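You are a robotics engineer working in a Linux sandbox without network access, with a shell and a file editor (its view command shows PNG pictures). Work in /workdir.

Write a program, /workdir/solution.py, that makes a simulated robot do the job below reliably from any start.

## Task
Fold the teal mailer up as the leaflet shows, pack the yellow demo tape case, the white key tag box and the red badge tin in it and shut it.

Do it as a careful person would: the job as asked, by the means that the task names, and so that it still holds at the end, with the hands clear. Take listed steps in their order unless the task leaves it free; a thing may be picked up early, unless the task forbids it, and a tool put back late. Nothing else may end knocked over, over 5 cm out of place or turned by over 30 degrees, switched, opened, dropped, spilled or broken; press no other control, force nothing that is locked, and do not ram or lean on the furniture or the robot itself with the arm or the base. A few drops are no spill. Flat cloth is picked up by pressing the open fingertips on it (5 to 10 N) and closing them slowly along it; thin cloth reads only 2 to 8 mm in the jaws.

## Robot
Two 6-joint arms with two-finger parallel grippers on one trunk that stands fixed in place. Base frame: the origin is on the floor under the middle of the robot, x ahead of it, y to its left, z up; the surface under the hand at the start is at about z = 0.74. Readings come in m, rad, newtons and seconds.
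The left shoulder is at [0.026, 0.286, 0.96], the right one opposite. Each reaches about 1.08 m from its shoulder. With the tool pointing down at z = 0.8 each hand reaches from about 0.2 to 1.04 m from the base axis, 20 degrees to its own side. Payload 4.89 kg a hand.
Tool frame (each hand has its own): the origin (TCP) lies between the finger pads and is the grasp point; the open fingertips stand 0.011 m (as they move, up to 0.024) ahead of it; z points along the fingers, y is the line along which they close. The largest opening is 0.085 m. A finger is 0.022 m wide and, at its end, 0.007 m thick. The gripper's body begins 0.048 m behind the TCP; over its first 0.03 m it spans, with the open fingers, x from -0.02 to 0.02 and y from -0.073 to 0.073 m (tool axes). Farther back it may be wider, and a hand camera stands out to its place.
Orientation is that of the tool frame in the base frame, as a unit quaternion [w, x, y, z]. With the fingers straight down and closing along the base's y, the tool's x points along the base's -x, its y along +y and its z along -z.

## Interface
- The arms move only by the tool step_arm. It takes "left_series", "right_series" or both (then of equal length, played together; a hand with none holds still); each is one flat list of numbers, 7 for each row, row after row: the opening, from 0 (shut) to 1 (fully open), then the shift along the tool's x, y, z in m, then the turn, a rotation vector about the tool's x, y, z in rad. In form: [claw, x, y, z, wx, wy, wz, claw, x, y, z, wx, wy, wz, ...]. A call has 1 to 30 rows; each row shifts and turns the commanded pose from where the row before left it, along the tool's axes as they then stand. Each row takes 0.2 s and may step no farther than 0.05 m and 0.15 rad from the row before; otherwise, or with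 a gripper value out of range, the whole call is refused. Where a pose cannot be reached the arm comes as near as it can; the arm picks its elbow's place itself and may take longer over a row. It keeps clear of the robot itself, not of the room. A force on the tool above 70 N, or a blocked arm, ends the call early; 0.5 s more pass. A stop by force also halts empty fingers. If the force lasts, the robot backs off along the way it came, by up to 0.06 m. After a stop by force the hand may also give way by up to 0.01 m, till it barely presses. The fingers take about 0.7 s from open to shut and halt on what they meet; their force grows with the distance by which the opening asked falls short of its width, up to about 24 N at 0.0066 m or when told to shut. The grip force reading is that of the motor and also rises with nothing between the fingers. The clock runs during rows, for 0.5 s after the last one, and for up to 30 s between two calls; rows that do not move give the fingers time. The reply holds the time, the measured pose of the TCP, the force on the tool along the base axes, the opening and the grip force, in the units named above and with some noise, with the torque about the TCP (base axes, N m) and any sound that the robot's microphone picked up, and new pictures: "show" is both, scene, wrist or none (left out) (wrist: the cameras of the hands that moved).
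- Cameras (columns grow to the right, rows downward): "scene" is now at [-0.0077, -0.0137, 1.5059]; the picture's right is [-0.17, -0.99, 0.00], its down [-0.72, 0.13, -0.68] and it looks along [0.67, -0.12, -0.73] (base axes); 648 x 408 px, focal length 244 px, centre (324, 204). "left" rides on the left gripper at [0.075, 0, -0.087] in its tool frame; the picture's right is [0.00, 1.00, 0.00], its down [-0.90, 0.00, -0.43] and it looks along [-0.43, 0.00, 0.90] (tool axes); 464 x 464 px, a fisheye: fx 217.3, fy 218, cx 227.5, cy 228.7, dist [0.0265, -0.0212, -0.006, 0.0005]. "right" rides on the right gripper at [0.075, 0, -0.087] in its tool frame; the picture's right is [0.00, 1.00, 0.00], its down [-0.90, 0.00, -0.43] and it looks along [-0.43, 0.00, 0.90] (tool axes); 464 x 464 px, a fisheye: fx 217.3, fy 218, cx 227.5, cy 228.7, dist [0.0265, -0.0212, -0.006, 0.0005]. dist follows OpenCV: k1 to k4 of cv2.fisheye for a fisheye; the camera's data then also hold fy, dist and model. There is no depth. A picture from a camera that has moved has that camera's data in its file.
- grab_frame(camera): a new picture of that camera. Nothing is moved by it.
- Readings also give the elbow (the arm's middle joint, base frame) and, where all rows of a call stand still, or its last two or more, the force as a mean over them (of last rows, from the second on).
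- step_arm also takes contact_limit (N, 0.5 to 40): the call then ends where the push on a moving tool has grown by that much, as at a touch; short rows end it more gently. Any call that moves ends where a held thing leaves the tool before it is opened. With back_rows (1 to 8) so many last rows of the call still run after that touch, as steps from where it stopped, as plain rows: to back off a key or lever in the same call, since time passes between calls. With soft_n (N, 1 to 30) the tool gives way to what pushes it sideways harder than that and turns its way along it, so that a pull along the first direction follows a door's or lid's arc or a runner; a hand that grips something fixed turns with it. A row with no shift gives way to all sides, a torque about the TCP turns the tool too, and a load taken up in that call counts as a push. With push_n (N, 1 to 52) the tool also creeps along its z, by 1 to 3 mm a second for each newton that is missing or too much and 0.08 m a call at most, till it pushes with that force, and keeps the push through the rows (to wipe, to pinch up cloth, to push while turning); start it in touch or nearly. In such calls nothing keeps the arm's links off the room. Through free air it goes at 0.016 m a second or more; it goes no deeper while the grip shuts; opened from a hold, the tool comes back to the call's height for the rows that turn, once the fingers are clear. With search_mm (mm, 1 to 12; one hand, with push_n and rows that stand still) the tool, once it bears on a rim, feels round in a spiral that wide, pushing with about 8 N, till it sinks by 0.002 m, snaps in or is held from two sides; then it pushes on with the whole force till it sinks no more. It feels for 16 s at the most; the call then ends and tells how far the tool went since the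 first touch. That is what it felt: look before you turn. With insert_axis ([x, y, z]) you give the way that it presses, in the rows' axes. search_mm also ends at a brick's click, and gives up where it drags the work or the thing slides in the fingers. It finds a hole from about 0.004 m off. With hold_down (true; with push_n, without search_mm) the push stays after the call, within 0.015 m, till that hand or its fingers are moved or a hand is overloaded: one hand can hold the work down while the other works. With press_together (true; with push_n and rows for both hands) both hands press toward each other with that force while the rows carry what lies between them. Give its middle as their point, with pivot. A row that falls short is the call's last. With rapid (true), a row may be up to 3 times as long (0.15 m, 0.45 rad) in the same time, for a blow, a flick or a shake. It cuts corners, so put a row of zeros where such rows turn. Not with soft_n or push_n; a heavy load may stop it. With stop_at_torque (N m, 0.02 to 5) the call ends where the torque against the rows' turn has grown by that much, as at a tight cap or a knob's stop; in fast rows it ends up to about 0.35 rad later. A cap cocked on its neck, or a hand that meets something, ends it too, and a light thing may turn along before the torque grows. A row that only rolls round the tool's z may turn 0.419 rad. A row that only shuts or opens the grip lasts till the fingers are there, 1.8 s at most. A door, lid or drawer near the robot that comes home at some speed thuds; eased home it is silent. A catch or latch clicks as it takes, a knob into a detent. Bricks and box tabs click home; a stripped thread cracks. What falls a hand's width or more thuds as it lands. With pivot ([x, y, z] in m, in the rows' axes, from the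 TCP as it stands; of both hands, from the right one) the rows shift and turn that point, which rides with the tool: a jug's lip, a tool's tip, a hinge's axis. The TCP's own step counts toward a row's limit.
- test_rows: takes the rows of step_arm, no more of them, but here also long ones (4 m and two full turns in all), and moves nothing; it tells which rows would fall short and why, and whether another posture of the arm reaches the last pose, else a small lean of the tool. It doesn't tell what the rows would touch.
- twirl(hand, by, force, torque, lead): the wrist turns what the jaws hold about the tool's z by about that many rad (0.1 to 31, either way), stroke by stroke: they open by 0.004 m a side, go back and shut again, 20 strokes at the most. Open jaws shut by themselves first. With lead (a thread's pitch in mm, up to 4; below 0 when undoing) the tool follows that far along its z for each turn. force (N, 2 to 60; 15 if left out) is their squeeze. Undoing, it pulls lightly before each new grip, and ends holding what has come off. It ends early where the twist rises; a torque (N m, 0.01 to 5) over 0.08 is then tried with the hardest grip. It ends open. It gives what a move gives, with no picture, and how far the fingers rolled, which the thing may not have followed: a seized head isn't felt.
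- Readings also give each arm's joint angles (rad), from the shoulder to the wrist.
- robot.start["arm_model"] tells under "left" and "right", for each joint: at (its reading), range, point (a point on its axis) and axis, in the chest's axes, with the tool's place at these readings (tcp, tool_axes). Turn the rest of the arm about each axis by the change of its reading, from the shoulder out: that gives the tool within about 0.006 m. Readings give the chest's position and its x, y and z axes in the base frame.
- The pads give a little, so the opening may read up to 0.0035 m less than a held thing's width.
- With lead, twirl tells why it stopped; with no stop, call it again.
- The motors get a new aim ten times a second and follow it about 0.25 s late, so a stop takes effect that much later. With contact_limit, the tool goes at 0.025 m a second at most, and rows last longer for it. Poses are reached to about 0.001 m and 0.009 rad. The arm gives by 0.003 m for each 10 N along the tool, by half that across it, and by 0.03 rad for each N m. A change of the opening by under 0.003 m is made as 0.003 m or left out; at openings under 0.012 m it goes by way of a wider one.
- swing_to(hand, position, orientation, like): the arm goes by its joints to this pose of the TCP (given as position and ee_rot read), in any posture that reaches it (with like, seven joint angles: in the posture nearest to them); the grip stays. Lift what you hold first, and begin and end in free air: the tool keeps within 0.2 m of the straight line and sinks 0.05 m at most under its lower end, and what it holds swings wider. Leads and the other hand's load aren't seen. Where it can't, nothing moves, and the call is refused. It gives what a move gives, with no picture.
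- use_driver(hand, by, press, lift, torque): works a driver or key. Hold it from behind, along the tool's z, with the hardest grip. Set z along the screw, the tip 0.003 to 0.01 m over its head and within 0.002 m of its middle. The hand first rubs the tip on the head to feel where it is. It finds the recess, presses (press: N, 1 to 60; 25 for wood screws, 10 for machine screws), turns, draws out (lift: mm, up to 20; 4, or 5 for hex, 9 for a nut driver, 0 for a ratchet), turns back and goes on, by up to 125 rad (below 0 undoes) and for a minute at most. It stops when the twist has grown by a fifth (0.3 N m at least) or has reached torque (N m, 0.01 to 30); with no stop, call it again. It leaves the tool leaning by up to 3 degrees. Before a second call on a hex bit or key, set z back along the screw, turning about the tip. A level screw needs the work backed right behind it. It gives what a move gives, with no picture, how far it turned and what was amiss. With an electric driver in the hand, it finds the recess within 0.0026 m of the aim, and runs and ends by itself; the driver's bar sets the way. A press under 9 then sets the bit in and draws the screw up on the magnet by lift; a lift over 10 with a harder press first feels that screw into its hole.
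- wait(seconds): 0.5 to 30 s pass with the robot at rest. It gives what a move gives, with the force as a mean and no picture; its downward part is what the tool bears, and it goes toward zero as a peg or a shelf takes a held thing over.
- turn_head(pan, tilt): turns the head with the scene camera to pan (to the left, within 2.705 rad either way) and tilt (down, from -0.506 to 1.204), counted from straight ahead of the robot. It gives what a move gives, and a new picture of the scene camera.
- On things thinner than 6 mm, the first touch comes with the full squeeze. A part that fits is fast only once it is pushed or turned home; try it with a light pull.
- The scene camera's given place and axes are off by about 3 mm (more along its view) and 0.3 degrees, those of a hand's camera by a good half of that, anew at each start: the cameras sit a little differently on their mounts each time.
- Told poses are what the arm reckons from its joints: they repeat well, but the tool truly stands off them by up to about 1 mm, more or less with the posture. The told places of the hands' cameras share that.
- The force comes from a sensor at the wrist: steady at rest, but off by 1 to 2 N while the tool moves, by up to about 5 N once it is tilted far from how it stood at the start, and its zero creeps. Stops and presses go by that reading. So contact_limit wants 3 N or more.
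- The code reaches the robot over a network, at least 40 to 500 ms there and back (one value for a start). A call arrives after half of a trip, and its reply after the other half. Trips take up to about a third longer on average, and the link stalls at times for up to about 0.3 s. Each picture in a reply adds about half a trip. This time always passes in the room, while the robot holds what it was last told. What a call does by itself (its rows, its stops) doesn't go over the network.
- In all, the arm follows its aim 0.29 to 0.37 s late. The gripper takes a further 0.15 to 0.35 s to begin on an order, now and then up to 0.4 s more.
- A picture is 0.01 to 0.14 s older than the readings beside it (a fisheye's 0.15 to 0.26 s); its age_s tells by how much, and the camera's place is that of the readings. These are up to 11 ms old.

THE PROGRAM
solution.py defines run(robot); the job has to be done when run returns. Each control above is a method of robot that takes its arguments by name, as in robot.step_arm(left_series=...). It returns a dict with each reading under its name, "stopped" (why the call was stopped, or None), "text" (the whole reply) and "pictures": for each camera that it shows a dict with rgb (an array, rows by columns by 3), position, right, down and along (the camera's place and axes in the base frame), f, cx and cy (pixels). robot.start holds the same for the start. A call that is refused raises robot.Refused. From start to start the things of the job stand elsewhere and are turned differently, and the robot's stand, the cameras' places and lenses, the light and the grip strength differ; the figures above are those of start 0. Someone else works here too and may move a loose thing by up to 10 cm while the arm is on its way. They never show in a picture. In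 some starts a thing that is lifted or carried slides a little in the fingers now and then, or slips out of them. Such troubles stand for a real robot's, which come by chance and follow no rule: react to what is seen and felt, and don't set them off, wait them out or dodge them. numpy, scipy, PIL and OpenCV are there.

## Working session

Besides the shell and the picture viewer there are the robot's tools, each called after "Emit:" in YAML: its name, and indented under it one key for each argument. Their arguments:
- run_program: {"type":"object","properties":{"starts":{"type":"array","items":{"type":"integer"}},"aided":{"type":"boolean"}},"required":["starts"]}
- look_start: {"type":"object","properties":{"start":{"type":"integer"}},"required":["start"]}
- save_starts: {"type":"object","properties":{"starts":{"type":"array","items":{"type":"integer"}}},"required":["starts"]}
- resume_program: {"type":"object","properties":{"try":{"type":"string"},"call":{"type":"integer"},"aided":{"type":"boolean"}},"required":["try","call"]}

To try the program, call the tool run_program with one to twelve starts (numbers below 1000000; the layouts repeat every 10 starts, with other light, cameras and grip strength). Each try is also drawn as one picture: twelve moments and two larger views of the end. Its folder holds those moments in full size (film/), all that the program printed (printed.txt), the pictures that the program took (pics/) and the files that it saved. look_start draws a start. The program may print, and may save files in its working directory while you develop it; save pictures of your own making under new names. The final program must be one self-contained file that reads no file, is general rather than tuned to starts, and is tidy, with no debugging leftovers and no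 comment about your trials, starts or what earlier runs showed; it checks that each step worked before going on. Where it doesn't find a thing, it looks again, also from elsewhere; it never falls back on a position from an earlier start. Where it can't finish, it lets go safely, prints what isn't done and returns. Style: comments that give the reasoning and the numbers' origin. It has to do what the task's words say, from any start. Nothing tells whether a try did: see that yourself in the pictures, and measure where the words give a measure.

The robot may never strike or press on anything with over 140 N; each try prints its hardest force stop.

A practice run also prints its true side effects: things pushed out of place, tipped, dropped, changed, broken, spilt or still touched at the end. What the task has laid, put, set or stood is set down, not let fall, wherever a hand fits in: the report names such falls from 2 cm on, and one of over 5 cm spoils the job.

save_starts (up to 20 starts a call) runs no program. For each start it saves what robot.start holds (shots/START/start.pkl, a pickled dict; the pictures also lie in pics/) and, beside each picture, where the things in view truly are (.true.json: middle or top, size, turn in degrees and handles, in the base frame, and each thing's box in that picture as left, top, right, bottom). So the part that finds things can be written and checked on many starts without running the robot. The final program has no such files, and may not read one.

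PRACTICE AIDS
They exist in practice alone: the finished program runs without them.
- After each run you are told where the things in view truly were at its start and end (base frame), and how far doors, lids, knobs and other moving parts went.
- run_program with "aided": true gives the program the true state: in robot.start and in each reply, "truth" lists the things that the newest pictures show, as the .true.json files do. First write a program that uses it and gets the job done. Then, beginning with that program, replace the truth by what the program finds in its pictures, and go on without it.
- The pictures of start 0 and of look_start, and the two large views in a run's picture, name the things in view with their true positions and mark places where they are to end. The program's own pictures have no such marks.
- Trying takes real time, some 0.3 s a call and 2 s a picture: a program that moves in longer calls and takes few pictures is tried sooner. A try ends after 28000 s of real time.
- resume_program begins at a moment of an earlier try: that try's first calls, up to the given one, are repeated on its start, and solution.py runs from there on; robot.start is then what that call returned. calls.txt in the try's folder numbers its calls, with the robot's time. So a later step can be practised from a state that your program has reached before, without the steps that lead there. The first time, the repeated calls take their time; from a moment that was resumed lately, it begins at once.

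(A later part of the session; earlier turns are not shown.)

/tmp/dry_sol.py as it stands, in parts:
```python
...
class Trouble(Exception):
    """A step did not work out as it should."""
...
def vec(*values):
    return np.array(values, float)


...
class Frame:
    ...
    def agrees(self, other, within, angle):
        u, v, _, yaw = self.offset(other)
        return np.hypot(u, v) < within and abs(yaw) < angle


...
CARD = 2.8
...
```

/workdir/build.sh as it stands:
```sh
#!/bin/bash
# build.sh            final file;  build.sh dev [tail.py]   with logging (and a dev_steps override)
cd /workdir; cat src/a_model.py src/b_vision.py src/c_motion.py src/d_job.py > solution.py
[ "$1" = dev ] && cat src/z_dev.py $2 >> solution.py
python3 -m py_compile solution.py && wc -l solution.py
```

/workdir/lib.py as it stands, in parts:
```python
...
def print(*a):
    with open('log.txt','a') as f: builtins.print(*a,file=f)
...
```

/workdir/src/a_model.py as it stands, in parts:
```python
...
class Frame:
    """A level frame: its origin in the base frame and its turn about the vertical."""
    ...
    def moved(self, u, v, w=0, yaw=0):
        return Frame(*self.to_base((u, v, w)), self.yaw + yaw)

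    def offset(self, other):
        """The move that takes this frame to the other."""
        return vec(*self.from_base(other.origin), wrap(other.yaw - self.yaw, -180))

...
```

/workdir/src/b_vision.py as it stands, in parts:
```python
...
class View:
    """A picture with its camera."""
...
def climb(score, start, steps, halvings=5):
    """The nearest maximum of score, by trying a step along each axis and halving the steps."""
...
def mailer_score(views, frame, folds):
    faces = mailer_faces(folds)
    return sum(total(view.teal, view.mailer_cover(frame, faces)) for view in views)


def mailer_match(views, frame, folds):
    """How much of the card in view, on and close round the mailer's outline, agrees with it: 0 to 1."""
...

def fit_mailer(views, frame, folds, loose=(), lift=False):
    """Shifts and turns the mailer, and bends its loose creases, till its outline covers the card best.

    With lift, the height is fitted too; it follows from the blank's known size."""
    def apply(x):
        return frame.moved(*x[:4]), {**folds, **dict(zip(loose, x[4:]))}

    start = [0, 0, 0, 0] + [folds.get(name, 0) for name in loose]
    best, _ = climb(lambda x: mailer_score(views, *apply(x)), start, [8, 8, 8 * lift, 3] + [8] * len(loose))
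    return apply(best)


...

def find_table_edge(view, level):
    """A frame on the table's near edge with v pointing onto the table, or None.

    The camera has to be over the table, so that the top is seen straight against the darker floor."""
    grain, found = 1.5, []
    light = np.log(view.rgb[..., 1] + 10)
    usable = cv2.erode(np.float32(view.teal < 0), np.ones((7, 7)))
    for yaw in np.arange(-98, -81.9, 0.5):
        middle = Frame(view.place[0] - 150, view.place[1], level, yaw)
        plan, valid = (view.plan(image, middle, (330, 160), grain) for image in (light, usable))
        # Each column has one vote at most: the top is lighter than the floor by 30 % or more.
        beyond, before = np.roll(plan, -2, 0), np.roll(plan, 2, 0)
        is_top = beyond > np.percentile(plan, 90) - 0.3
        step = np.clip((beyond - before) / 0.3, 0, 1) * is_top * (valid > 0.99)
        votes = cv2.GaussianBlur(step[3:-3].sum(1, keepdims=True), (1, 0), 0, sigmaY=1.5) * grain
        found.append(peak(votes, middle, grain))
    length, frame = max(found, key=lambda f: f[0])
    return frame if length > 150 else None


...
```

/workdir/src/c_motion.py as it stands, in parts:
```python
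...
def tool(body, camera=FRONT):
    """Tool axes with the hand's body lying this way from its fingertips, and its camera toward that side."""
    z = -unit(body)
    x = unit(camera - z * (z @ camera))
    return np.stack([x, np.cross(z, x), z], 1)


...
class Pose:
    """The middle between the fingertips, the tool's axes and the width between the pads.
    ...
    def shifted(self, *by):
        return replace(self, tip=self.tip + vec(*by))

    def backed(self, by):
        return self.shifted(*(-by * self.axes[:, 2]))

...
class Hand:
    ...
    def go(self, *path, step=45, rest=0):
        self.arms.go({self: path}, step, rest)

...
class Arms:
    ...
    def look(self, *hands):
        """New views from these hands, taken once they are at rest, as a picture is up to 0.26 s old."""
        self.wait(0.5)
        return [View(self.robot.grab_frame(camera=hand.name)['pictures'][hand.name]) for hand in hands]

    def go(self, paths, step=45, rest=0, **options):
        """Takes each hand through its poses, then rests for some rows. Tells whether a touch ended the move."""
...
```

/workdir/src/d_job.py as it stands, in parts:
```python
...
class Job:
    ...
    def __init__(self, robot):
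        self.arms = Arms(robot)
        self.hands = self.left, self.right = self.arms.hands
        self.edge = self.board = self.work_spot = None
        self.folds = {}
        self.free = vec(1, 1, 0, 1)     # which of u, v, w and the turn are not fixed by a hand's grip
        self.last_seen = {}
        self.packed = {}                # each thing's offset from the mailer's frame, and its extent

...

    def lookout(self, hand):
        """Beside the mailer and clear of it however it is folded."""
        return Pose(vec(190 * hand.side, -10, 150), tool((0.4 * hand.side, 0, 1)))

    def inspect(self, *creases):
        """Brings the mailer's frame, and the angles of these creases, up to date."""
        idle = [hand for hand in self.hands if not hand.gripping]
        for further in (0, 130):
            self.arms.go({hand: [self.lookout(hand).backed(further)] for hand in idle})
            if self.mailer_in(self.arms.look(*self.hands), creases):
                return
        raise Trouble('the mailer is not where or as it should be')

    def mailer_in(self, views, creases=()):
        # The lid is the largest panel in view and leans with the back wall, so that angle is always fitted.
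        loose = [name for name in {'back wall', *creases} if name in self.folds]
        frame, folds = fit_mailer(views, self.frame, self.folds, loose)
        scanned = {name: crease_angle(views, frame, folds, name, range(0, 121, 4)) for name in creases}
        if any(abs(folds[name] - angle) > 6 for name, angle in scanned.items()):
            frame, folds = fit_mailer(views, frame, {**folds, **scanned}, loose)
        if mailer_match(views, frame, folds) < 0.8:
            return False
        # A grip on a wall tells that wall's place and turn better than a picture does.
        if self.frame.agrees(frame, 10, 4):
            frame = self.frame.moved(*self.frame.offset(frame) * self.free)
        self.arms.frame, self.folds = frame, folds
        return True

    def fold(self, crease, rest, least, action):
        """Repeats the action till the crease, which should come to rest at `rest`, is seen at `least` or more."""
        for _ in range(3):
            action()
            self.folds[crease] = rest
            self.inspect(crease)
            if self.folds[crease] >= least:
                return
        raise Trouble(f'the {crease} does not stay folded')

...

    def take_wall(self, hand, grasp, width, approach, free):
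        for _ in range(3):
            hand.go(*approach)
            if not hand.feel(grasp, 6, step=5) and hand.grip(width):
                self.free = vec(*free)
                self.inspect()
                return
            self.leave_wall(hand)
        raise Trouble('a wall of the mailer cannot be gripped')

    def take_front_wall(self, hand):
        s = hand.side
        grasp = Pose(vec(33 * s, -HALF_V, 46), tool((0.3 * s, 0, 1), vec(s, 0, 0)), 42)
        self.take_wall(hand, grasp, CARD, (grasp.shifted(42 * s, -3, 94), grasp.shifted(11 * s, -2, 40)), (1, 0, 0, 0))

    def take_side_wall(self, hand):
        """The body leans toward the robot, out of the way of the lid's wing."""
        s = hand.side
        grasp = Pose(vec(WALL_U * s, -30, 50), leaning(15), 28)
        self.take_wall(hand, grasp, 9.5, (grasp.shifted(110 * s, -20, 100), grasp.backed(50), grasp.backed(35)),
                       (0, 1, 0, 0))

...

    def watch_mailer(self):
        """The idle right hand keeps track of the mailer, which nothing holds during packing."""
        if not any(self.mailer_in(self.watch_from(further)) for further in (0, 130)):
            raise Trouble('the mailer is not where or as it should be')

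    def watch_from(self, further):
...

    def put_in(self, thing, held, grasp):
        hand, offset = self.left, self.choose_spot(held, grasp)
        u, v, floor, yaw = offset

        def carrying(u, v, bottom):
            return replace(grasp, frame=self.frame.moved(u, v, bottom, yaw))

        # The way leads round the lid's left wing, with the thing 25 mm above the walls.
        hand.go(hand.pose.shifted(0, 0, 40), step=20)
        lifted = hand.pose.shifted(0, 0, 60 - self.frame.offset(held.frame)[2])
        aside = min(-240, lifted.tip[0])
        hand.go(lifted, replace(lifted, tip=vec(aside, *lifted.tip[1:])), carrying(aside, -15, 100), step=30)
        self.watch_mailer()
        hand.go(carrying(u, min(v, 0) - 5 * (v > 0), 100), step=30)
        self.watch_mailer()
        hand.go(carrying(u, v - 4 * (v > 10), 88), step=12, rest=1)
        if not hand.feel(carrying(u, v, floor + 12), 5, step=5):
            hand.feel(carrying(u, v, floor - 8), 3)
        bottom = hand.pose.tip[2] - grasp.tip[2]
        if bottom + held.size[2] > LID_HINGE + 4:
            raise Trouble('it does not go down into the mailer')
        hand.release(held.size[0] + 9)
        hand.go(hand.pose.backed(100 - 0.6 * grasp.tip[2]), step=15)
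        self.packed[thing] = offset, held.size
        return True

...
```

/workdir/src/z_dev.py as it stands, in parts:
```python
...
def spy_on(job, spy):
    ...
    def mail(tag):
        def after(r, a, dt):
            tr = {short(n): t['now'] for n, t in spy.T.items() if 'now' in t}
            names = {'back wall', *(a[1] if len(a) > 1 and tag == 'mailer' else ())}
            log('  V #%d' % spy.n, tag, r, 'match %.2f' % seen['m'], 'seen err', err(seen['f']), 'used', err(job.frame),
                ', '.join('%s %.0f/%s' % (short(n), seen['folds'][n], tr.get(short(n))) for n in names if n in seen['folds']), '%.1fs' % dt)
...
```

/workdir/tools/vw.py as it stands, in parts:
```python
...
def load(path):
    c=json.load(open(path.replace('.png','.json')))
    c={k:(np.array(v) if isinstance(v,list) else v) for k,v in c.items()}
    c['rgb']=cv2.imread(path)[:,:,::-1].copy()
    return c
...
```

```bash
cd /workdir && cat tools/vw.py; ls runs/041_start1 runs/041_start1/pics; grep -E "V #|==|S " runs/041_start{1,2,9}/log.txt | cut -c1-200; nproc; free -g
```

```text
import numpy as np, cv2, json, sys
def load(path):
    c=json.load(open(path.replace('.png','.json')))
    c={k:(np.array(v) if isinstance(v,list) else v) for k,v in c.items()}
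    c['rgb']=cv2.imread(path)[:,:,::-1].copy()
    return c
def project(c,P):
    d=P-c['position']
    x,y,z=d@c['right'],d@c['down'],d@c['along']
    if c.get('model')=='fisheye':
        r=np.hypot(x,y); th=np.arctan2(r,z); k=c['dist']
        td=th*(1+k[0]*th**2+k[1]*th**4+k[2]*th**6+k[3]*th**8)
        s=td/np.maximum(r,1e-9)
        return np.stack([c['cx']+c['f']*s*x,c['cy']+c['fy']*s*y],-1)
    return np.stack([c['cx']+c['f']*x/z,c['cy']+c['f']*y/z],-1)
def plane(c,O,U,V,ur,vr,res):
    u=np.arange(ur[0],ur[1],res);v=np.arange(vr[1],vr[0],-res)
    P=O+u[None,:,None]*U+v[:,None,None]*V
    px=project(c,P).astype(np.float32)
    return cv2.remap(c['rgb'],px[...,0],px[...,1],cv2.INTER_CUBIC)
def pin(c,fov=90,n=900,d=None):
    a=c['along'] if d is None else d/np.linalg.norm(d)
    r=c['right']-a*(a@c['right']); r/=np.linalg.norm(r); dn=np.cross(a,r)
    t=np.tan(np.radians(fov/2))
    return plane(c,c['position']+a,r,-dn,(-t,t),(-t,t),2*t/n)
def save(p,im): cv2.imwrite(p,np.ascontiguousarray(im[:,:,::-1]))
runs/041_start1:
calls.txt
film
film.png
log.txt
pics
printed.txt
solution.py

runs/041_start1/pics:
000_left.json
000_left.png
000_right.json
000_right.png
000_scene.json
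000_scene.png
003_left.json
003_left.png
004_right.json
004_right.png
009_right.json
009_right.png
015_left.json
015_left.png
016_right.json
016_right.png
020_left.json
020_left.png
021_right.json
021_right.png
027_left.json
027_left.png
028_right.json
028_right.png
033_left.json
033_left.png
034_right.json
034_right.png
072_left.json
072_left.png
073_right.json
073_right.png
100_left.json
100_left.png
101_right.json
101_right.png
108_left.json
108_left.png
109_right.json
109_right.png
118_left.json
118_left.png
119_right.json
119_right.png
127_left.json
127_left.png
128_right.json
128_right.png
135_left.json
135_left.png
136_right.json
136_right.png
142_left.json
142_left.png
143_right.json
143_right.png
152_left.json
152_left.png
153_right.json
153_right.png
161_left.json
161_left.png
162_right.json
162_right.png
170_left.json
170_left.png
171_right.json
171_right.png
179_left.json
179_left.png
180_right.json
180_right.png
188_left.json
188_left.png
189_right.json
189_right.png
197_left.json
197_left.png
198_right.json
198_right.png
runs/041_start1/log.txt:== find the mailer, the table edge and the order board
runs/041_start1/log.txt:  V #4 blank True match 0.92 seen err [ 3.7 -1.9  0.   0.5] used [ 3.7 -1.9  0.   0.5]  0.4s
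runs/041_start1/log.txt:  V #4 search yellow demo tape case 0.98 err [ 0.6 -3.4  0.5  1. ] (109, 17, 69) tilt 0 0.2s
runs/041_start1/log.txt:  V #4 search white key tag box 1.03 err [-1.9 -1.6  0.5  0. ] (74, 40, 17) tilt 0 1.6s
runs/041_start1/log.txt:  V #4 search red badge tin 0.97 err [-3.9 -1.9  0.  -0. ] (54, 54, 18) tilt 0 0.0s
runs/041_start1/log.txt:== draw the blank to the table edge
runs/041_start1/log.txt:  V #8 stayed True match 0.98 seen err [ 1.7 -1.9  0.   0.5] used [ 3.7 -1.9  0.   0.5]  0.1s
runs/041_start1/log.txt:  V #14 blank True match 0.96 seen err [ 0.9 -0.1  0.  -0.1] used [ 0.9 -0.1  0.  -0.1]  0.3s
runs/041_start1/log.txt:  V #18 blank True match 0.97 seen err [ 1.8 -1.9  0.  -0.2] used [ 1.8 -1.9  0.  -0.2]  0.3s
runs/041_start1/log.txt:  V #24 stayed True match 0.97 seen err [-1.2 -0.9 -0.3 -0.6] used [ 1.8 -1.9 -0.3 -0.2]  0.1s
runs/041_start1/log.txt:  V #29 blank True match 0.97 seen err [ 1.5 -2.1 -0.3  0.3] used [ 1.5 -2.1 -0.3  0.3]  0.4s
runs/041_start1/log.txt:== fold up the back and front walls
runs/041_start1/log.txt:  V #57 mailer True match 0.96 seen err [-0.  -1.1 -0.3 -0.4] used [-0.  -1.1 -0.3 -0.4] Bwall 90/88.4 0.2s
runs/041_start1/log.txt:  V #79 mailer True match 0.95 seen err [-0.1 -1.1 -0.3 -0.7] used [-0.1 -1.1 -0.3 -0.7] Bwall 89/87.9, Fwall 88/86.3 0.4s
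runs/041_start1/log.txt:  S Bwall 88, Fwall 86, LBear -17, LFear -10, RBear -17, RFear -10 []
runs/041_start1/log.txt:== fold in the ears
runs/041_start1/log.txt:  V #86 mailer True match 0.95 seen err [-4.1 -0.6 -0.3 -0.2] used [-4.1 -0.1 -0.3  0.3] Bwall 87/85.9 0.1s
runs/041_start1/log.txt:  V #94 mailer True match 0.95 seen err [-2.6  0.9 -0.3 -0.1] used [-2.6  0.9 -0.3  0.3] RFear 62/88.6, Bwall 83/81.6 0.3s
runs/041_start1/log.txt:  V #102 mailer True match 0.95 seen err [-3.1  0.9 -0.3 -0.2] used [-3.1  0.9 -0.3  0.3] RBear 116/86.8, Bwall 83/81.7 0.3s
runs/041_start1/log.txt:  V #109 mailer True match 0.95 seen err [ 1.9 -0.6 -0.3  0.3] used [ 1.9 -0.6 -0.3  0.3] Bwall 82/81.7 0.1s
runs/041_start1/log.txt:  V #116 mailer True match 0.95 seen err [ 0.9 -0.6 -0.3  0.3] used [ 0.9  0.4 -0.3  0.3] Bwall 82/81.1 0.1s
runs/041_start1/log.txt:  V #124 mailer True match 0.94 seen err [-0.1  0.4 -0.3  0.3] used [-0.1  0.4 -0.3  0.3] LFear 44/88.1, Bwall 82/80.4 0.3s
runs/041_start1/log.txt:  V #132 mailer True match 0.94 seen err [-0.6  0.4 -0.3  0.3] used [-0.6  0.4 -0.3  0.3] LFear 12/89.7, Bwall 82/80.1 0.2s
runs/041_start1/log.txt:  V #140 mailer True match 0.94 seen err [ 1.9 -0.1 -0.3  0.5] used [ 1.9  0.4 -0.3  0.3] LFear 60/89.7, Bwall 80/79.9 0.3s
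runs/041_start1/log.txt:  V #148 mailer True match 0.95 seen err [ 0.9 -0.1 -0.3 -0.5] used [ 0.9  0.4 -0.3 -0.7] LBear 51/86.4, Bwall 82/81.2 0.4s
runs/041_start1/log.txt:  V #156 mailer True match 0.94 seen err [-0.6  0.4 -0.3 -0.7] used [-0.6  0.4 -0.3 -0.7] LBear 53/86.4, Bwall 80/78.5 0.3s
runs/041_start1/log.txt:  V #164 mailer True match 0.95 seen err [ 0.4  0.4 -0.3  0.3] used [ 0.4  0.4 -0.3  0.3] LBear 52/86.4, Bwall 80/78.8 0.3s
runs/041_start2/log.txt:== find the mailer, the table edge and the order board
runs/041_start2/log.txt:  V #4 blank True match 0.95 seen err [3.9 3.  0.  0.2] used [3.9 3.  0.  0.2]  0.4s
runs/041_start2/log.txt:  V #4 search yellow demo tape case 0.76 err [ 48.7 111.7   0.5 -87. ] (109, 17, 69) tilt 0 0.2s
runs/041_start2/log.txt:  V #4 search white key tag box 1.08 err [-0.8 -0.3  0.5  0. ] (74, 40, 17) tilt 0 1.6s
runs/041_start2/log.txt:  V #4 search red badge tin 0.59 err [339.7 176.2   0.   -0. ] (54, 54, 18) tilt 0 0.1s
runs/041_start2/log.txt:== draw the blank to the table edge
runs/041_start2/log.txt:  V #8 blank True match 0.97 seen err [0.9 0.4 0.  0.1] used [0.9 0.4 0.  0.1]  0.4s
runs/041_start2/log.txt:  V #14 stayed True match 0.98 seen err [-0.1  0.4  0.3  0.2] used [0.9 0.4 0.3 0.1]  0.1s
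runs/041_start2/log.txt:  V #20 blank True match 0.97 seen err [1.5 0.9 0.3 0.4] used [1.5 0.9 0.3 0.4]  0.4s
runs/041_start2/log.txt:== fold up the back and front walls
runs/041_start2/log.txt:  V #48 mailer True match 0.96 seen err [ 1.1  0.9  0.3 -0.1] used [ 1.1  0.9  0.3 -0.1] Bwall 90/88.4 0.2s
runs/041_start2/log.txt:  V #70 mailer True match 0.96 seen err [1.5 0.9 0.3 0.4] used [1.5 0.9 0.3 0.4] Bwall 89/88.1, Fwall 94/86.9 0.3s
runs/041_start2/log.txt:  S Bwall 88, Fwall 87, LBear -17, LFear -12, RBear -17, RFear -12 []
runs/041_start2/log.txt:== fold in the ears
runs/041_start2/log.txt:  V #77 mailer True match 0.95 seen err [2.  2.9 0.3 0.4] used [2.  0.9 0.3 0.4] Bwall 87/86.6 0.1s
runs/041_start2/log.txt:  V #85 mailer True match 0.96 seen err [2.  2.9 0.3 0.4] used [2.  0.9 0.3 0.4] RFear 20/85.9, Bwall 82/82.4 0.3s
runs/041_start2/log.txt:  V #93 mailer True match 0.96 seen err [-1.   0.9  0.3 -0.2] used [-1.   0.9  0.3  0.4] RFear 26/87.6, Bwall 80/81.3 0.3s
runs/041_start2/log.txt:  V #101 mailer True match 0.96 seen err [3.  2.9 0.3 0.4] used [3.  0.9 0.3 0.4] RFear 24/88.9, Bwall 80/80.7 0.2s
runs/041_start9/log.txt:== find the mailer, the table edge and the order board
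runs/041_start9/log.txt:  V #4 blank True match 0.94 seen err [ 6.1 -1.4  0.  -0.3] used [ 6.1 -1.4  0.  -0.3]  0.4s
runs/041_start9/log.txt:  V #4 search yellow demo tape case 0.86 err [ 2.1 -5.7  0.5  3. ] (109, 17, 69) tilt 0 0.2s
runs/041_start9/log.txt:  V #4 search white key tag box 1.04 err [ 0.2 -3.8  0.5  1. ] (74, 40, 17) tilt 0 1.6s
runs/041_start9/log.txt:  V #4 search red badge tin 0.97 err [-0.9 -4.2  0.   0. ] (54, 54, 18) tilt 0 0.0s
runs/041_start9/log.txt:== draw the blank to the table edge
runs/041_start9/log.txt:  V #8 blank True match 0.97 seen err [ 3.2 -0.8  0.  -0.5] used [ 3.2 -0.8  0.  -0.5]  0.4s
runs/041_start9/log.txt:  V #14 stayed True match 0.98 seen err [ 2.2 -0.3 -0.4 -0.5] used [ 3.2 -0.8 -0.4 -0.5]  0.1s
runs/041_start9/log.txt:  V #19 blank True match 0.97 seen err [ 3.1 -0.6 -0.4  0.1] used [ 3.1 -0.6 -0.4  0.1]  0.4s
runs/041_start9/log.txt:== fold up the back and front walls
runs/041_start9/log.txt:  V #47 mailer True match 0.96 seen err [ 3.1  0.8 -0.4  0.1] used [ 3.1  0.8 -0.4  0.1] Bwall 90/88.1 0.2s
runs/041_start9/log.txt:  V #69 mailer True match 0.96 seen err [ 2.5 -1.1 -0.4  0.6] used [ 2.5 -1.1 -0.4  0.6] Fwall 160/86.2, Bwall 88/87.6 0.5s
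runs/041_start9/log.txt:  S Bwall 88, Fwall 86, LBear -16, LFear -9, RBear -16, RFear -9 []
runs/041_start9/log.txt:== fold in the ears
runs/041_start9/log.txt:  V #76 mailer True match 0.96 seen err [ 1.  -2.1 -0.4  0.1] used [ 1.  -0.1 -0.4 -0.4] Bwall 86/85.8 0.2s
runs/041_start9/log.txt:  V #84 mailer True match 0.96 seen err [ 1.5 -3.1 -0.4  0.3] used [ 1.5 -1.1 -0.4 -0.4] RFear 0/87.8, Bwall 80/82.0 0.3s
runs/041_start9/log.txt:  V #92 mailer True match 0.97 seen err [ 1.5 -2.6 -0.4  0.1] used [ 1.5 -1.1 -0.4 -0.4] RFear 0/89.1, Bwall 80/81.1 0.3s
runs/041_start9/log.txt:  V #100 mailer True match 0.97 seen err [ 0.5 -2.6 -0.4  0.1] used [ 0.5 -1.1 -0.4 -0.4] RFear 0/89.4, Bwall 79/80.3 0.4s
2
               total        used        free      shared  buff/cache   available
Mem:               3           0           3           0           0           3
Swap:              0           0           0
```

```bash
cd /workdir && python3 tools/sheet.py 041_start2 @3:5 && cat runs/041_start2/log.txt | head -12 | cut -c1-250
```

```text
== find the mailer, the table edge and the order board
#1 t2 l [-179.8  750.8  280. ] F [-0.4  0.8  0.4] gap 85.3 | r [179.8 749.7 280.4] F [-0.3 -0.3  0.6] gap 85.3 
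  V #4 blank True match 0.95 seen err [3.9 3.  0.  0.2] used [3.9 3.  0.  0.2]  0.4s
  V #4 search yellow demo tape case 0.76 err [ 48.7 111.7   0.5 -87. ] (109, 17, 69) tilt 0 0.2s
  V #4 search white key tag box 1.08 err [-0.8 -0.3  0.5  0. ] (74, 40, 17) tilt 0 1.6s
  V #4 search red badge tin 0.59 err [339.7 176.2   0.   -0. ] (54, 54, 18) tilt 0 0.1s
  V survey edge [454.4  -0.6 740. ] -90.0 board [653.  124.2 740. ] -90 true [650. 125. 744.] work [ 492.5 -219.8  740. ]
== draw the blank to the table edge
#5 t9 l [-161.    79.   109.6] F [-0.3 -0.3 -0.1] | r [161.9  79.  110.5] F [ 0.1  0.5 -0.7] 
  V #8 blank True match 0.97 seen err [0.9 0.4 0.  0.1] used [0.9 0.4 0.  0.1]  0.4s
#9 t12 l [-160.9   78.9   20. ] F [-0.5 -0.2 -0.3] | r [162.   78.7  19.9] F [ 0.1  0.1 -0.5] 
#10 t15 l [-161.1   79.     0.9] F [-0.7  0.3  0.7] stopped in row 13 (left hand): TOUCH
```

View /workdir/pics/s.png

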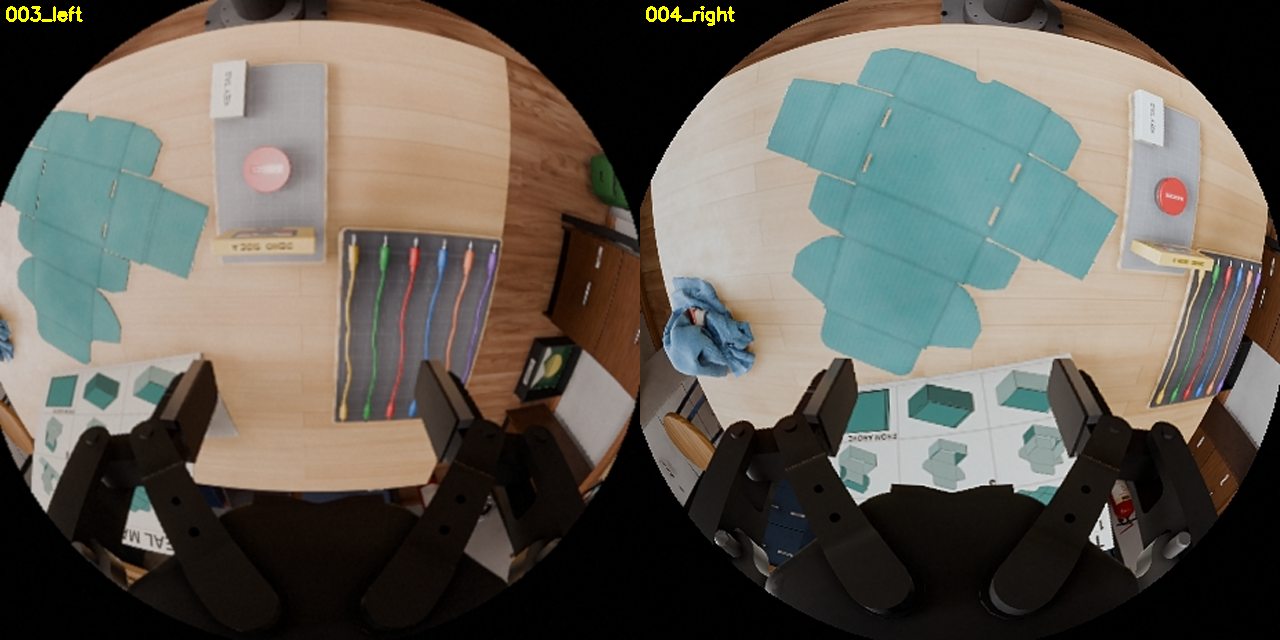

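```bash
cd /workdir && cat > t7.py <<'EOF'
import sys,glob,re; sys.path.insert(0,'tools')
exec(open('src/a_model.py').read()+open('src/b_vision.py').read())
from vw import load
np.set_printoptions(precision=1,suppress=True,linewidth=200)
def V(p):
    c=load(p); return View(c)
# pairs of pictures after the end walls, with the true pose = used - err is unknown, so take the end pose
TRUE={1:(636,-277,-90),2:(492,-222,-89),9:(644,-232,-90)}
cases=[]
for st in (1,2,9):
    fs=sorted(glob.glob(f'runs/041_start{st}/pics/*_left.png'))
    for f in fs:
        n=int(f.split('/')[-1][:3]); r=f.replace('%03d_left'%n,'%03d_right'%(n+1))
        try: cases.append((st,n,f,r)); open(r)
        except: cases.pop()
for st in (1,2,9): print(st,[c[1] for c in cases if c[0]==st])
EOF
python3 t7.py; grep -n "mailer\|blank" runs/041_start1/printed.txt | head; tail -5 runs/041_start1/calls.txt
```

```text
1 [3, 15, 20, 27, 33, 72, 100, 108, 118, 127, 135, 142, 152, 161, 170, 179, 188, 197]
2 [3, 8, 15, 63, 91, 99, 109, 119, 128]
9 [3, 8, 15, 21, 60, 89, 97, 107, 117, 126]
165 383.8 s step_arm
166 384.7 s step_arm
167 386.8 s step_arm
168 388.5 s step_arm
169 389.8 s step_arm
```

```bash
cd /workdir && python3 tools/sheet.py 041_start1 108 109 118 119 152 153
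```

```text
(no output)
```

View /workdir/pics/s.png

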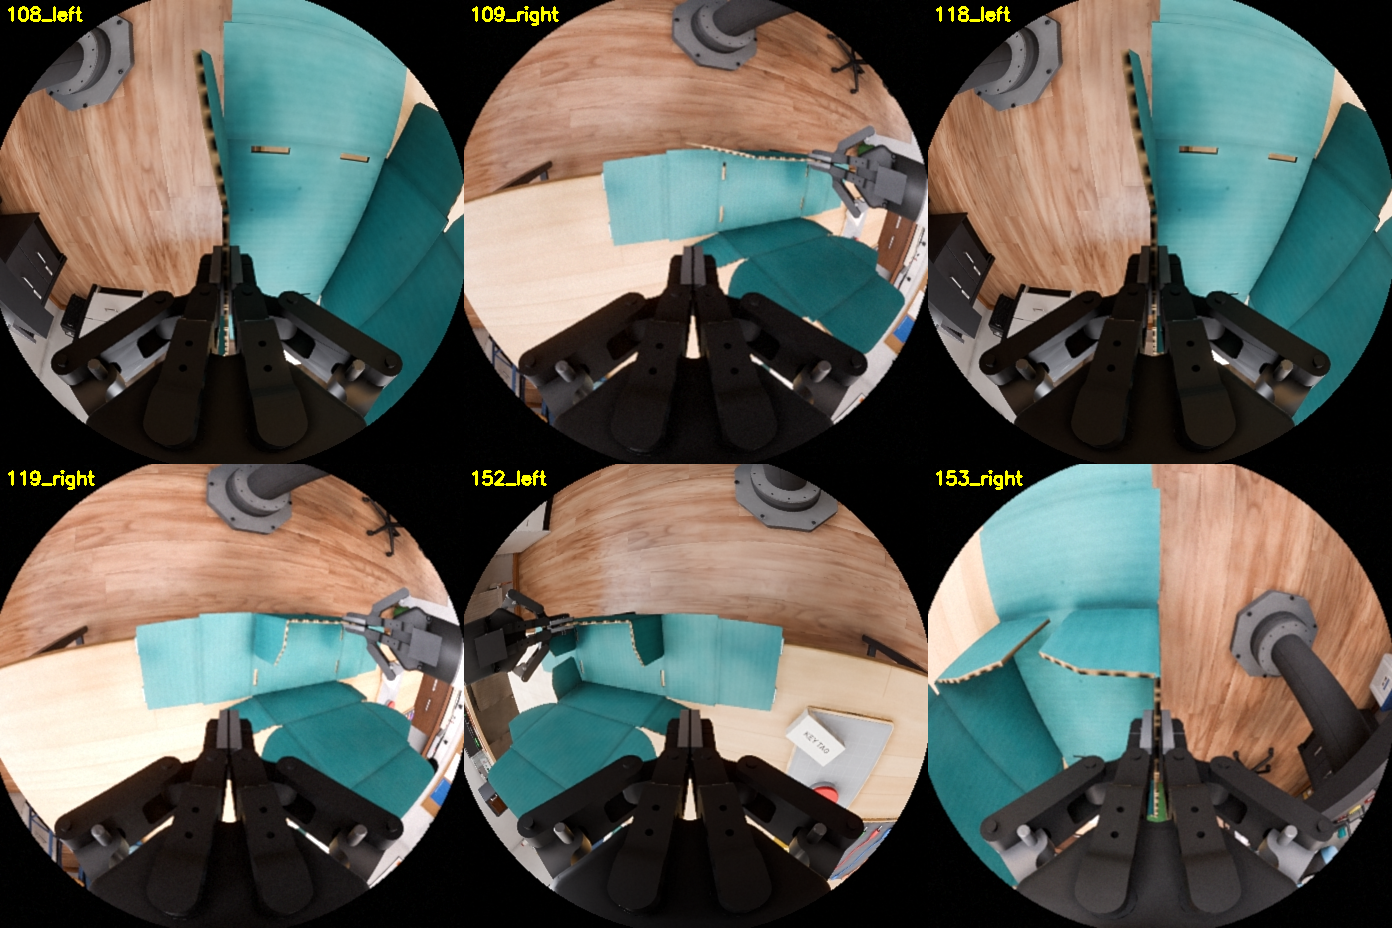

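```bash
cd /workdir && cat > t7.py <<'EOF'
import sys,glob,re; sys.path.insert(0,'tools')
exec(open('src/a_model.py').read()+open('src/b_vision.py').read())
from vw import load
np.set_printoptions(precision=1,suppress=True,linewidth=200)
TRUE={1:(636,-277,-90),2:(492,-222,-89),9:(644,-232,-90)}
base={'back wall':83,'front wall':87,'left back ear':-16,'right back ear':-16,'left front ear':-11,'right front ear':-11}
def F(*names): return {**base,**{n:87 for n in names}}
RF,RB,LF,LB='right front ear','right back ear','left front ear','left back ear'
C=[(1,100,F()),(1,108,F()),(1,118,F(RF)),(1,127,F(RF,RB)),(1,135,F(RF,RB)),(1,142,F(RF,RB)),(1,152,F(RF,RB,LF)),(1,161,F(RF,RB,LF)),(1,179,F(RF,RB,LF,LB)),(1,197,F(RF,RB,LF,LB)),
 (2,91,F()),(2,99,F()),(2,109,F(RF)),(2,119,F(RF)),(2,128,F(RF)),(9,89,F()),(9,97,F()),(9,107,F(RF)),(9,126,F(RF))]
rng=np.random.default_rng(0)
def prep(v,sig,w):
    if sig: v.teal=cv2.GaussianBlur(v.teal,(0,0),sig)
    v.teal=v.teal*w(v)
for sig,wn in ((0,0),(1.5,0),(2.5,0),(2.5,1),(2.5,2)):
    E=[]
    for st,n,folds in C:
        t=Frame(*TRUE[st][:2],740,TRUE[st][2])
        vs=[View(load(f'runs/041_start{st}/pics/%03d_%s.png'%(n+i,h))) for i,h in enumerate(('left','right'))]
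        for v in vs: prep(v,sig,lambda v:(np.linalg.norm(v.place-t.origin)/300)**wn)
        e=[]
        for k in range(2):
            f,fo=fit_mailer(vs,t.moved(*rng.normal(0,3,2),0,rng.normal(0,1)),folds,['back wall'])
            e.append(np.r_[t.offset(f)[[0,1,3]],fo['back wall']])
        E.append(e)
    E=np.array(E); print(sig,wn,'u',E[:,0,0]); print('   u2',E[:,1,0]); print('    v',E[:,0,1]); print('  yaw',E[:,0,2])
EOF
python3 t7.py
```

```text
0 0 u [ 0.8 -3.1 -1.9 -3.3 -0.3 -0.   2.   0.   1.4  0.1  2.1  0.3 -1.1 -1.3 -0.8  3.6  0.  -0.5  0.2]
   u2 [ 0.8 -3.3 -3.2 -2.9 -0.8  0.1  0.9  0.2  0.4  3.1  1.5 -1.6 -0.5  0.2 -0.3  3.8 -0.2  1.1  0.3]
    v [ 2.1  2.4  1.7  2.1  0.3 -0.1 -0.8  0.3 -0.6  0.2  0.6  2.9  2.   2.5  2.9  0.2 -0.2 -0.2  0.1]
  yaw [ 0.5 -0.3 -0.5 -0.5  0.   0.2  0.8  0.3  0.7  0.4  0.2  0.1 -0.1  0.2  0.2 -0.4 -0.2 -0.3 -0.4]
1.5 0 u [ 1.  -3.1 -2.2 -2.9  2.4  2.   2.1  2.9  0.9  1.5  0.9  0.3  0.1  0.3 -0.4  2.4 -0.2 -0.   0. ]
   u2 [-0.3 -2.2 -1.6 -3.3  0.8  2.1  2.   1.3  2.8  1.7  1.1  0.4  0.3 -1.  -0.4  3.6  0.2 -0.3  1.1]
    v [ 2.2  3.   2.8  2.   1.7 -0.1  0.2  0.1 -0.1 -0.3  1.6  4.4  3.2  2.9  2.7  0.6 -0.1 -0.7  0. ]
  yaw [ 0.7 -0.3 -0.2 -0.8  0.3  0.3  0.7  0.7  0.7  0.7  0.   0.6 -0.   0.1  0.1 -0.8 -0.  -0.5 -0.5]
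2.5 0 u [-0.4 -1.6 -3.2 -2.7  1.2  1.4  2.   1.7  2.7  2.4  1.1  1.1  0.6  0.1 -0.9  3.8  0.9 -0.2 -1.6]
   u2 [-0.4 -2.6 -3.5 -2.2  1.5  1.2  1.5  2.   1.8  0.9  1.2  0.8 -0.8  0.3  0.1  3.8 -0.6  0.8  0.4]
    v [ 2.   3.4  2.4  3.7  0.2 -0.   0.3  0.7  0.2 -0.2  1.1  3.7  3.4  3.6  3.6  0.1  0.6  0.5  0.7]
  yaw [ 0.2 -0.1 -0.3  0.1  0.1  0.4  0.5  0.3  0.8  0.8  0.3  0.1  0.2  0.4  0.3 -0.4  0.  -0.1  0.1]
2.5 1 u [ 0.9 -3.4 -2.1 -3.1  1.4  3.1  2.1  3.6  3.4  2.3  1.1 -0.7 -0.3 -0.5  0.5  3.9  1.3  1.2  0.4]
   u2 [-0.3 -2.9 -4.3 -2.6 -0.6  2.2  2.1  2.1  1.3  2.8  1.2  0.   0.3 -0.4 -0.4  3.6  1.3 -0.2  0.2]
    v [ 2.8  2.6  1.9  2.   1.   0.1  0.5  0.4  0.6 -0.3  1.7  3.5  3.   3.2  3.1  0.6  0.4 -0.1  0.8]
  yaw [ 0.5 -0.6 -0.7 -0.7  0.2  0.4  0.6  0.5  0.5  0.7 -0.   0.2 -0.1 -0.   0.1 -0.9 -0.2 -0.5 -0.1]
2.5 2 u [ 0.8 -3.1 -2.3 -3.   1.6  3.3  3.1  3.   4.2  2.6  1.2 -0.3 -1.3  0.   0.1  3.9  1.6 -0.1 -1.5]
   u2 [-1.4 -3.5 -3.6 -2.9  2.4  2.5  1.8  3.9  3.3  3.5  2.1 -0.  -0.5 -0.7 -0.1  3.8  0.6 -0.1  0.1]
    v [ 2.5  2.9  2.   2.2  0.8  0.6  0.5  0.2 -0.1 -0.1  1.8  3.3  2.3  2.5  2.9  0.9  0.2 -0.   0.4]
  yaw [ 0.5 -0.4 -0.6 -0.6  0.1  0.6  0.6  0.5  0.7  1.   0.2 -0.  -0.1 -0.3 -0.  -0.6 -0.1 -0.3 -0.1]
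```

```bash
cd /workdir && cat tail_survey.py; ls runs | tail -22 | tr '\n' ' '; for d in runs/039* runs/040*; do echo $d $(ls $d/pics/*.png | wc -l) $(ls $d | tr '\n' ' '); done; ls shots | tr '\n' ' '; head -30 t5.py t6.py
```

```text
def dev_steps(job, spy):
    def far():
        job.left.reaches(Pose(vec(0, 900, 100), tool(UP)))
    def carry(thing):
        hand = job.left
        for _ in range(4):
            views = job.find(thing)
            try:
                taken = job.pick_up(thing, views)
                if not taken: continue
                held, grasp = taken
                spot = {0: (0, -27, -90), 1: (-45, 60, 0), 2: (45, 130, 0)}[THINGS.index(thing)]
                c = lambda u, v, b: replace(grasp, frame=job.frame.moved(u, v, b, spot[2]))
                hand.go(hand.pose.shifted(0, 0, 40), step=20)
                lifted = hand.pose.shifted(0, 0, 51)
                hand.go(lifted, replace(lifted, tip=vec(-240, *lifted.tip[1:])), c(-240, -15, 100), step=30)
                job.arms.wait(1.5)
                hand.go(c(*spot[:2], 100), step=30); job.arms.wait(1.5)
                hand.feel(c(*spot[:2], 14), 5, step=5) or hand.feel(c(*spot[:2], -5), 3)
                hand.release(held.size[0] + 9); hand.go(hand.pose.backed(80), step=15)
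                job.last_seen.pop(thing)
                return
            except Slipped:
                x, y, _ = job.frame.to_base(hand.pose.tip); job.last_seen[thing] = Lying(Frame(x, y, 0, 0), (1, 1, 1))
                hand.gripping = False; hand.go(hand.pose.opened(0).backed(80))
    job.walls = lambda: []
    job.watch_mailer = lambda: None
    def away():
        job.inspect(); job.right.go(Pose(vec(330, 0, 250), tool(UP)))
    return [('survey', job.survey), ('far', far), ('place', job.place_blank), ('insp', away)] + [(t.name, lambda t=t: carry(t)) for t in THINGS]
026_start3 027_start3 028_start3 029_start3 030_start3 031_start3 032_start3 033_start0 033_start4 033_start8 034_start8 035_start8 036_start8 037_start8 038_start8 039_start1 039_start2 039_start9 040_start1 041_start1 041_start2 041_start9 runs/039_start1 3 calls.txt film film.png log.txt pics printed.txt solution.py
runs/039_start2 3 calls.txt film film.png log.txt pics printed.txt solution.py
runs/039_start9 3 calls.txt film film.png log.txt pics printed.txt solution.py
runs/040_start1 19 calls.txt film film.png log.txt pics printed.txt solution.py
0 1 10 11 12 13 14 15 16 17 18 19 2 3 4 5 6 7 8 9 ==> t5.py <==
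import sys,json,pickle,time,glob
exec(open('src/a_model.py').read()+open('src/b_vision.py').read())
np.set_printoptions(precision=0,suppress=True,linewidth=200)
out=[]
for s in range(20):
  T={}
  for k in (s,(s+10)%20):
   for cn in ('scene','left','right'):
    for t in json.load(open(f'shots/{k}/pics/000_{cn}.true.json'))['things']: T.setdefault(t['name'],t)
  st=pickle.load(open(f'shots/{s}/start.pkl','rb')); v=View(st['pictures']['left'])
  c=1000*vec(*T['yellow demo tape case']['centre'])
  col=lambda p: v.rgb[tuple(np.int32(v.project(c+p)[::-1].round()))]
  print(s,col((-8,48,0)),col((-8,-48,0)),col((0,45,35)),col((-100,120,-43)),end=' | ' if s%2==0 else '\n')
  r,g,b=cv2.split(v.rgb); F=Frame(c[0]+30,c[1],749,-90)
  im=v.plan(v.rgb,F,(125,100),1)[::-1].clip(0,255).astype(np.uint8)
  m=v.plan((g-b)-0.4*(r-g)-33,F,(125,100),1)[::-1]>0
  cv2.drawContours(im,cv2.findContours(np.uint8(m),cv2.RETR_LIST,1)[0],-1,(0,0,255),1); out.append(im)
cv2.imwrite('pics/s.png',np.vstack([np.hstack(out[i:i+5]) for i in range(0,20,5)])[:,:,::-1])

==> t6.py <==
import json
exec(open('src/a_model.py').read())
def dist(l,P):
    q=np.abs(l.frame.from_base(P)[:,:2])-vec(*l.size[:2])/2
    return (np.linalg.norm(np.maximum(q,0),axis=1)+np.minimum(q.max(1),0)).min()
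O=np.vstack([densely([(u,v,0) for u,v in p[3]],8) for p in PANELS.values()])
for s in range(10):
  T={}
  for k in (s,s+10):
   for cn in ('scene','left','right'):
    for t in json.load(open(f'shots/{k}/pics/000_{cn}.true.json'))['things']: T.setdefault(t['name'],t)
  m=T['teal mailer']; c=1000*vec(*T['order board']['centre']) if 'order board' in T else 1000*(vec(*T['red badge tin']['centre'])-[0.01,0,0])
  k=T['white key tag box']
  obs=[Lying(Frame(c[0],c[1],740,-90),BOARD),Lying(Frame(*(1000*vec(*k['centre'])),k['yaw']),KEY_BOX)]
  a=vec(*(1000*vec(*m['centre'][:2])),m['yaw']); b=vec(c[0]-200+38,c[1]-344,-90)
  def way(py,k0,k1):
    return [Frame(a[0]+(b[0]-a[0])*t,a[1]+(b[1]-a[1])*t-py*np.sin(np.pi*t),740,a[2]+(b[2]-a[2])*np.clip((t-k0)/(k1-k0),0,1)) for t in np.linspace(0,1,25)]
  cl=lambda w:min(dist(o,f.to_base(O)) for o in obs for f in w)
  xm=lambda w:max(f.to_base(O)[:,0].max() for f in w)-(c[0]-200)
  f0=way(0,0,1)[0]; L=f0.to_base((-162,79,0))
  print(s,a.round(),b.round(),'far %.0f'%(np.hypot(L[0]-60,L[1]-420)-935),'start %.0f'%cl([f0]),[round(cl(way(p,0,0.77))) for p in (0,15,30,45)],'xmax',round(xm([f0])),round(xm(way(0,0,0.77))), 'case yaw',T['yellow demo tape case']['yaw'],'key',k['yaw'])
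print([ (n,t['centre'],t.get('size')) for n,t in T.items() if 'mailer' not in n])
```

```bash
cd /workdir && python3 - <<'EOF'
import re
def sub(path, old, new, n=1):
    s=open(path).read(); assert s.count(old)>=1, old; assert n!=1 or s.count(old)==1, ('many',old); open(path,'w').write(s.replace(old,new))
B,D='src/b_vision.py','src/d_job.py'
s=open(B).read()
a=s.index('def fit_mailer'); b=s.index('def find_table_edge')
s=s[:a]+'''def fit_mailer(views, frame, folds, loose=()):
    """Shifts and turns the mailer, and bends its loose creases, till its outline covers the card best.

    A panel that lies in front of other card leaves no mark on the outline. So each degree by which a crease
    departs from its expected angle has to be paid for with a pixel of evidence."""
    def apply(x):
        return frame.moved(x[0], x[1], 0, x[2]), {**folds, **{name: folds[name] + by for name, by in zip(loose, x[3:])}}

    def score(x):
        return mailer_score(views, *apply(x)) - np.abs(x[3:]).sum()

    steps = [8, 8, 3] + [8] * len(loose)
    best, _ = climb(score, np.zeros(len(steps)), steps)
    # A crease that has not folded at all is too far from its expected angle to be found by climbing.
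    for axis, name in enumerate(loose, 3):
        jump = max((np.r_[best[:axis], angle - folds[name], best[axis + 1:]] for angle in range(0, 100, 10)), key=score)
        if score(jump) > score(best):
            best, _ = climb(score, jump, steps)
    return apply(best)


'''+s[b:]
open(B,'w').write(s)
s=open(D).read()
a=s.index('    def lookout'); b=s.index('    def fold(self')
s=s[:a]+'''    def lookout(self, hand):
        """Beside the mailer and clear of it however it is folded, with the camera between front and back wall."""
        return Pose(vec(215 * hand.side, 60, 160), tool((0.4 * hand.side, 0, 1)))

    def inspect(self, *creases, hands=None):
        """Brings the mailer's frame, and the angles of these creases, up to date."""
        hands = hands or self.hands
        idle = [hand for hand in hands if not hand.gripping]
        for further in (130, 0) if {'flap', 'left wing', 'right wing'} & set(creases) else (0, 130):
            self.arms.go({hand: [self.lookout(hand).backed(further)] for hand in idle})
            if self.mailer_in(self.arms.look(*hands), creases, both_sides=len(idle) == 2):
                return
        raise Trouble('the mailer is not where or as it should be')

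    def mailer_in(self, views, creases, both_sides):
        # The lid is the largest panel in view and leans with the back wall, so that angle is always fitted.
        loose = [name for name in self.folds if name == 'back wall' or name in creases]
        frame, folds = fit_mailer(views, self.frame, self.folds, loose)
        if mailer_match(views, frame, folds) < 0.8:
            return False
        # Seen from both sides the mailer's place is good to 2 mm. From one side, with the error of a single
        # camera, it is good to 4 mm, and only tells whether the mailer has moved.
        if both_sides or not self.frame.agrees(frame, 6, 2.5):
            self.arms.frame = frame
        self.folds = folds
        return True

'''+s[b:]
open(D,'w').write(s)
sub(D,"        self.free = vec(1, 1, 0, 1)     # which of u, v, w and the turn are not fixed by a hand's grip\n","")
sub(D,"def take_wall(self, hand, grasp, width, approach, free):","def take_wall(self, hand, grasp, width, approach):")
sub(D,"                self.free = vec(*free)\n","")
sub(D,"        self.free = vec(1, 1, 0, 1)\n","")
sub(D,"        self.take_wall(hand, grasp, CARD, (grasp.shifted(42 * s, -3, 94), grasp.shifted(11 * s, -2, 40)), (1, 0, 0, 0))",
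"""        self.take_wall(hand, grasp, CARD, (replace(grasp, tip=vec(200 * s, -45, 150)), grasp.shifted(42 * s, -3, 94),
                                           grasp.shifted(11 * s, -2, 40)))""")
sub(D,"""grasp.backed(50), grasp.backed(35)),
                       (0, 1, 0, 0))""","""grasp.backed(50), grasp.backed(35)))""")
s=open(D).read()
a=s.index('    def watch_mailer'); b=s.index('    def put_in')
s=s[:a]+'''    def watch_mailer(self):
        """The idle right hand keeps track of the mailer, which nothing holds during packing."""
        self.inspect(hands=[self.right])

'''+s[b:]
open(D,'w').write(s)
EOF
sed -i "s/names = {'back wall', \*(a\[1\] if len(a) > 1 and tag == 'mailer' else ())}/names = {'back wall', *(a[1] if tag == 'mailer' else ())}/" src/z_dev.py
cat dry2.py | head -70; ./build.sh dev
```

```text
"""kinematic dry run of src/*: vision and touch are stubbed"""
import sys,os,traceback,inspect,json; sys.path.insert(0,'/workdir')
import kin
src=''.join(open(f'/workdir/src/{n}.py').read() for n in ('a_model','b_vision','c_motion','d_job'))
open('/tmp/dry_sol.py','w').write(src)
def one(start,shift={}):
    g={'__name__':'sol'}; exec(compile(src,'/tmp/dry_sol.py','exec'),g); globals().update({k:v for k,v in g.items() if not k.startswith('__')})
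    r=kin.Fake(start); r.Refused=KeyError
    T={}
    for k in (start,start+10):
        for cn in ('scene','left','right'):
            for t in json.load(open(f'/workdir/shots/{k}/pics/000_{cn}.true.json'))['things']: T.setdefault(t['name'],t)
    def test_rows(**kw):
        (k,v),=kw.items(); h=k.split('_')[0]; p,R=r.pose[h]; q=r.q[h]
        for row in np.reshape(v,(-1,7)):
            p,R=p+R@row[1:4],R@Rotation.from_rotvec(row[4:]).as_matrix(); q,ok=r.arm[h].ik(p,R,q)
            if not ok: return {'text':'short'}
        return {'text':'every row is in reach'}
    r.test_rows=test_rows
    m=T['teal mailer']; c=1000*vec(*T['order board']['centre']) if 'order board' in T else 1000*(vec(*T['red badge tin']['centre'])-[0.01,0,0])
    Arms.look=lambda s,*h:[type('V',(),{'place':x.tcp+x.axes@vec(75,0,-87)}) for x in h]
    st={'blank':Frame(*(1000*vec(*m['centre'][:2])),740,m['yaw'])}
    def blank_in(s,v):
        if st['blank']: s.arms.frame=st['blank']; st['blank']=None
        return True
    Job.blank_in=blank_in; Job.blank_stayed=lambda s,*h:True
    def mailer_in(s,v,c=()): return True
    Job.mailer_in=mailer_in
    old_sw=Job.swing_blank
    def sw(s,beyond):
        old_sw(s,beyond); hook=vec(-155,72,0); way=s.frame.from_base(s.work_spot.to_base(hook))-hook
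        way=unit(way)*min(1.3*beyond+20,np.linalg.norm(way)-30); a=-np.degrees((146*way[1]+15*way[0])/(140**2+146**2+15**2))
        s.arms.frame=s.frame.moved(*(hook+way),a).moved(*-hook)
    Job.swing_blank=sw
    g['find_table_edge']=lambda v,l:Frame(c[0]-200,v.place[1],740,-90)
    g['find_board']=lambda v,n:Lying(Frame(c[0],c[1],740,-90),BOARD)
    for th,size in zip(THINGS,((109,17,69),KEY_BOX,TIN)):
        t=T[th.name]; d=shift.get(th.name.split()[-1],(0,0,0))
        l=Lying(Frame(*(1000*vec(*t['centre'][:2])+d[:2]),749,t['yaw']+d[2]),size if len(d)<4 else d[3])
        th.search=th.refine=lambda *a,l=l:(1,l)
    def feel(s,pose,limit=4,step=2):
        f=inspect.stack()[1].function; low={'draw_blank':.6,'swing_blank':.6,'pin':4,'lock_side_wall':74,'press_lid':75.5}.get(f)
        if low: pose=pose.shifted(0,0,low-pose.tip[2])
        s.go(pose); s.arms.clicks+=f=='lock_side_wall'; return bool(low)
    Hand.feel=feel
    old=Hand.opening; Hand.opening=lambda s:s.gap if getattr(s,'gripping',0) else old(s)
    try:
        job=Job(r)
        for n,f in job.steps(): f()
        job.let_go()
        return 'ok',r,job
    except (kin.Reach,Trouble) as e:
        return '\n  %s %s'%(e,[(f.name,f.lineno) for f in traceback.extract_tb(e.__traceback__) if 'dry_sol' in f.filename and f.name not in('go','call','<lambda>')]),r,job
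if __name__=='__main__':
    for s in sys.argv[1:] or range(10):
        res,r,job=one(int(s)); print(s,res,r.n,len(r.hist),end='; ')
    print({k.name:v[0] for k,v in job.packed.items()})
1543 solution.py
```

```bash
cd /workdir && sed -i 's/def mailer_in(s,v,c=()): return True/def mailer_in(s,*a,**k): return True/' dry2.py && python3 dry2.py 2>&1 | tail -20
```

```text
0 ok 257 1789; 1 ok 262 1809; 2 ok 258 1819; 3 ok 258 1822; 4 ok 268 1824; 5 ok 257 1777; 6 ok 257 1789; 7 ok 257 1780; 8 ok 257 1796; 9 ok 257 1788; {'yellow demo tape case': array([  0. , -27. ,   2.8, -90. ]), 'white key tag box': array([ 0. , 22. ,  2.8,  0. ]), 'red badge tin': array([ 0. , 22. , 19.8,  0. ])}
```

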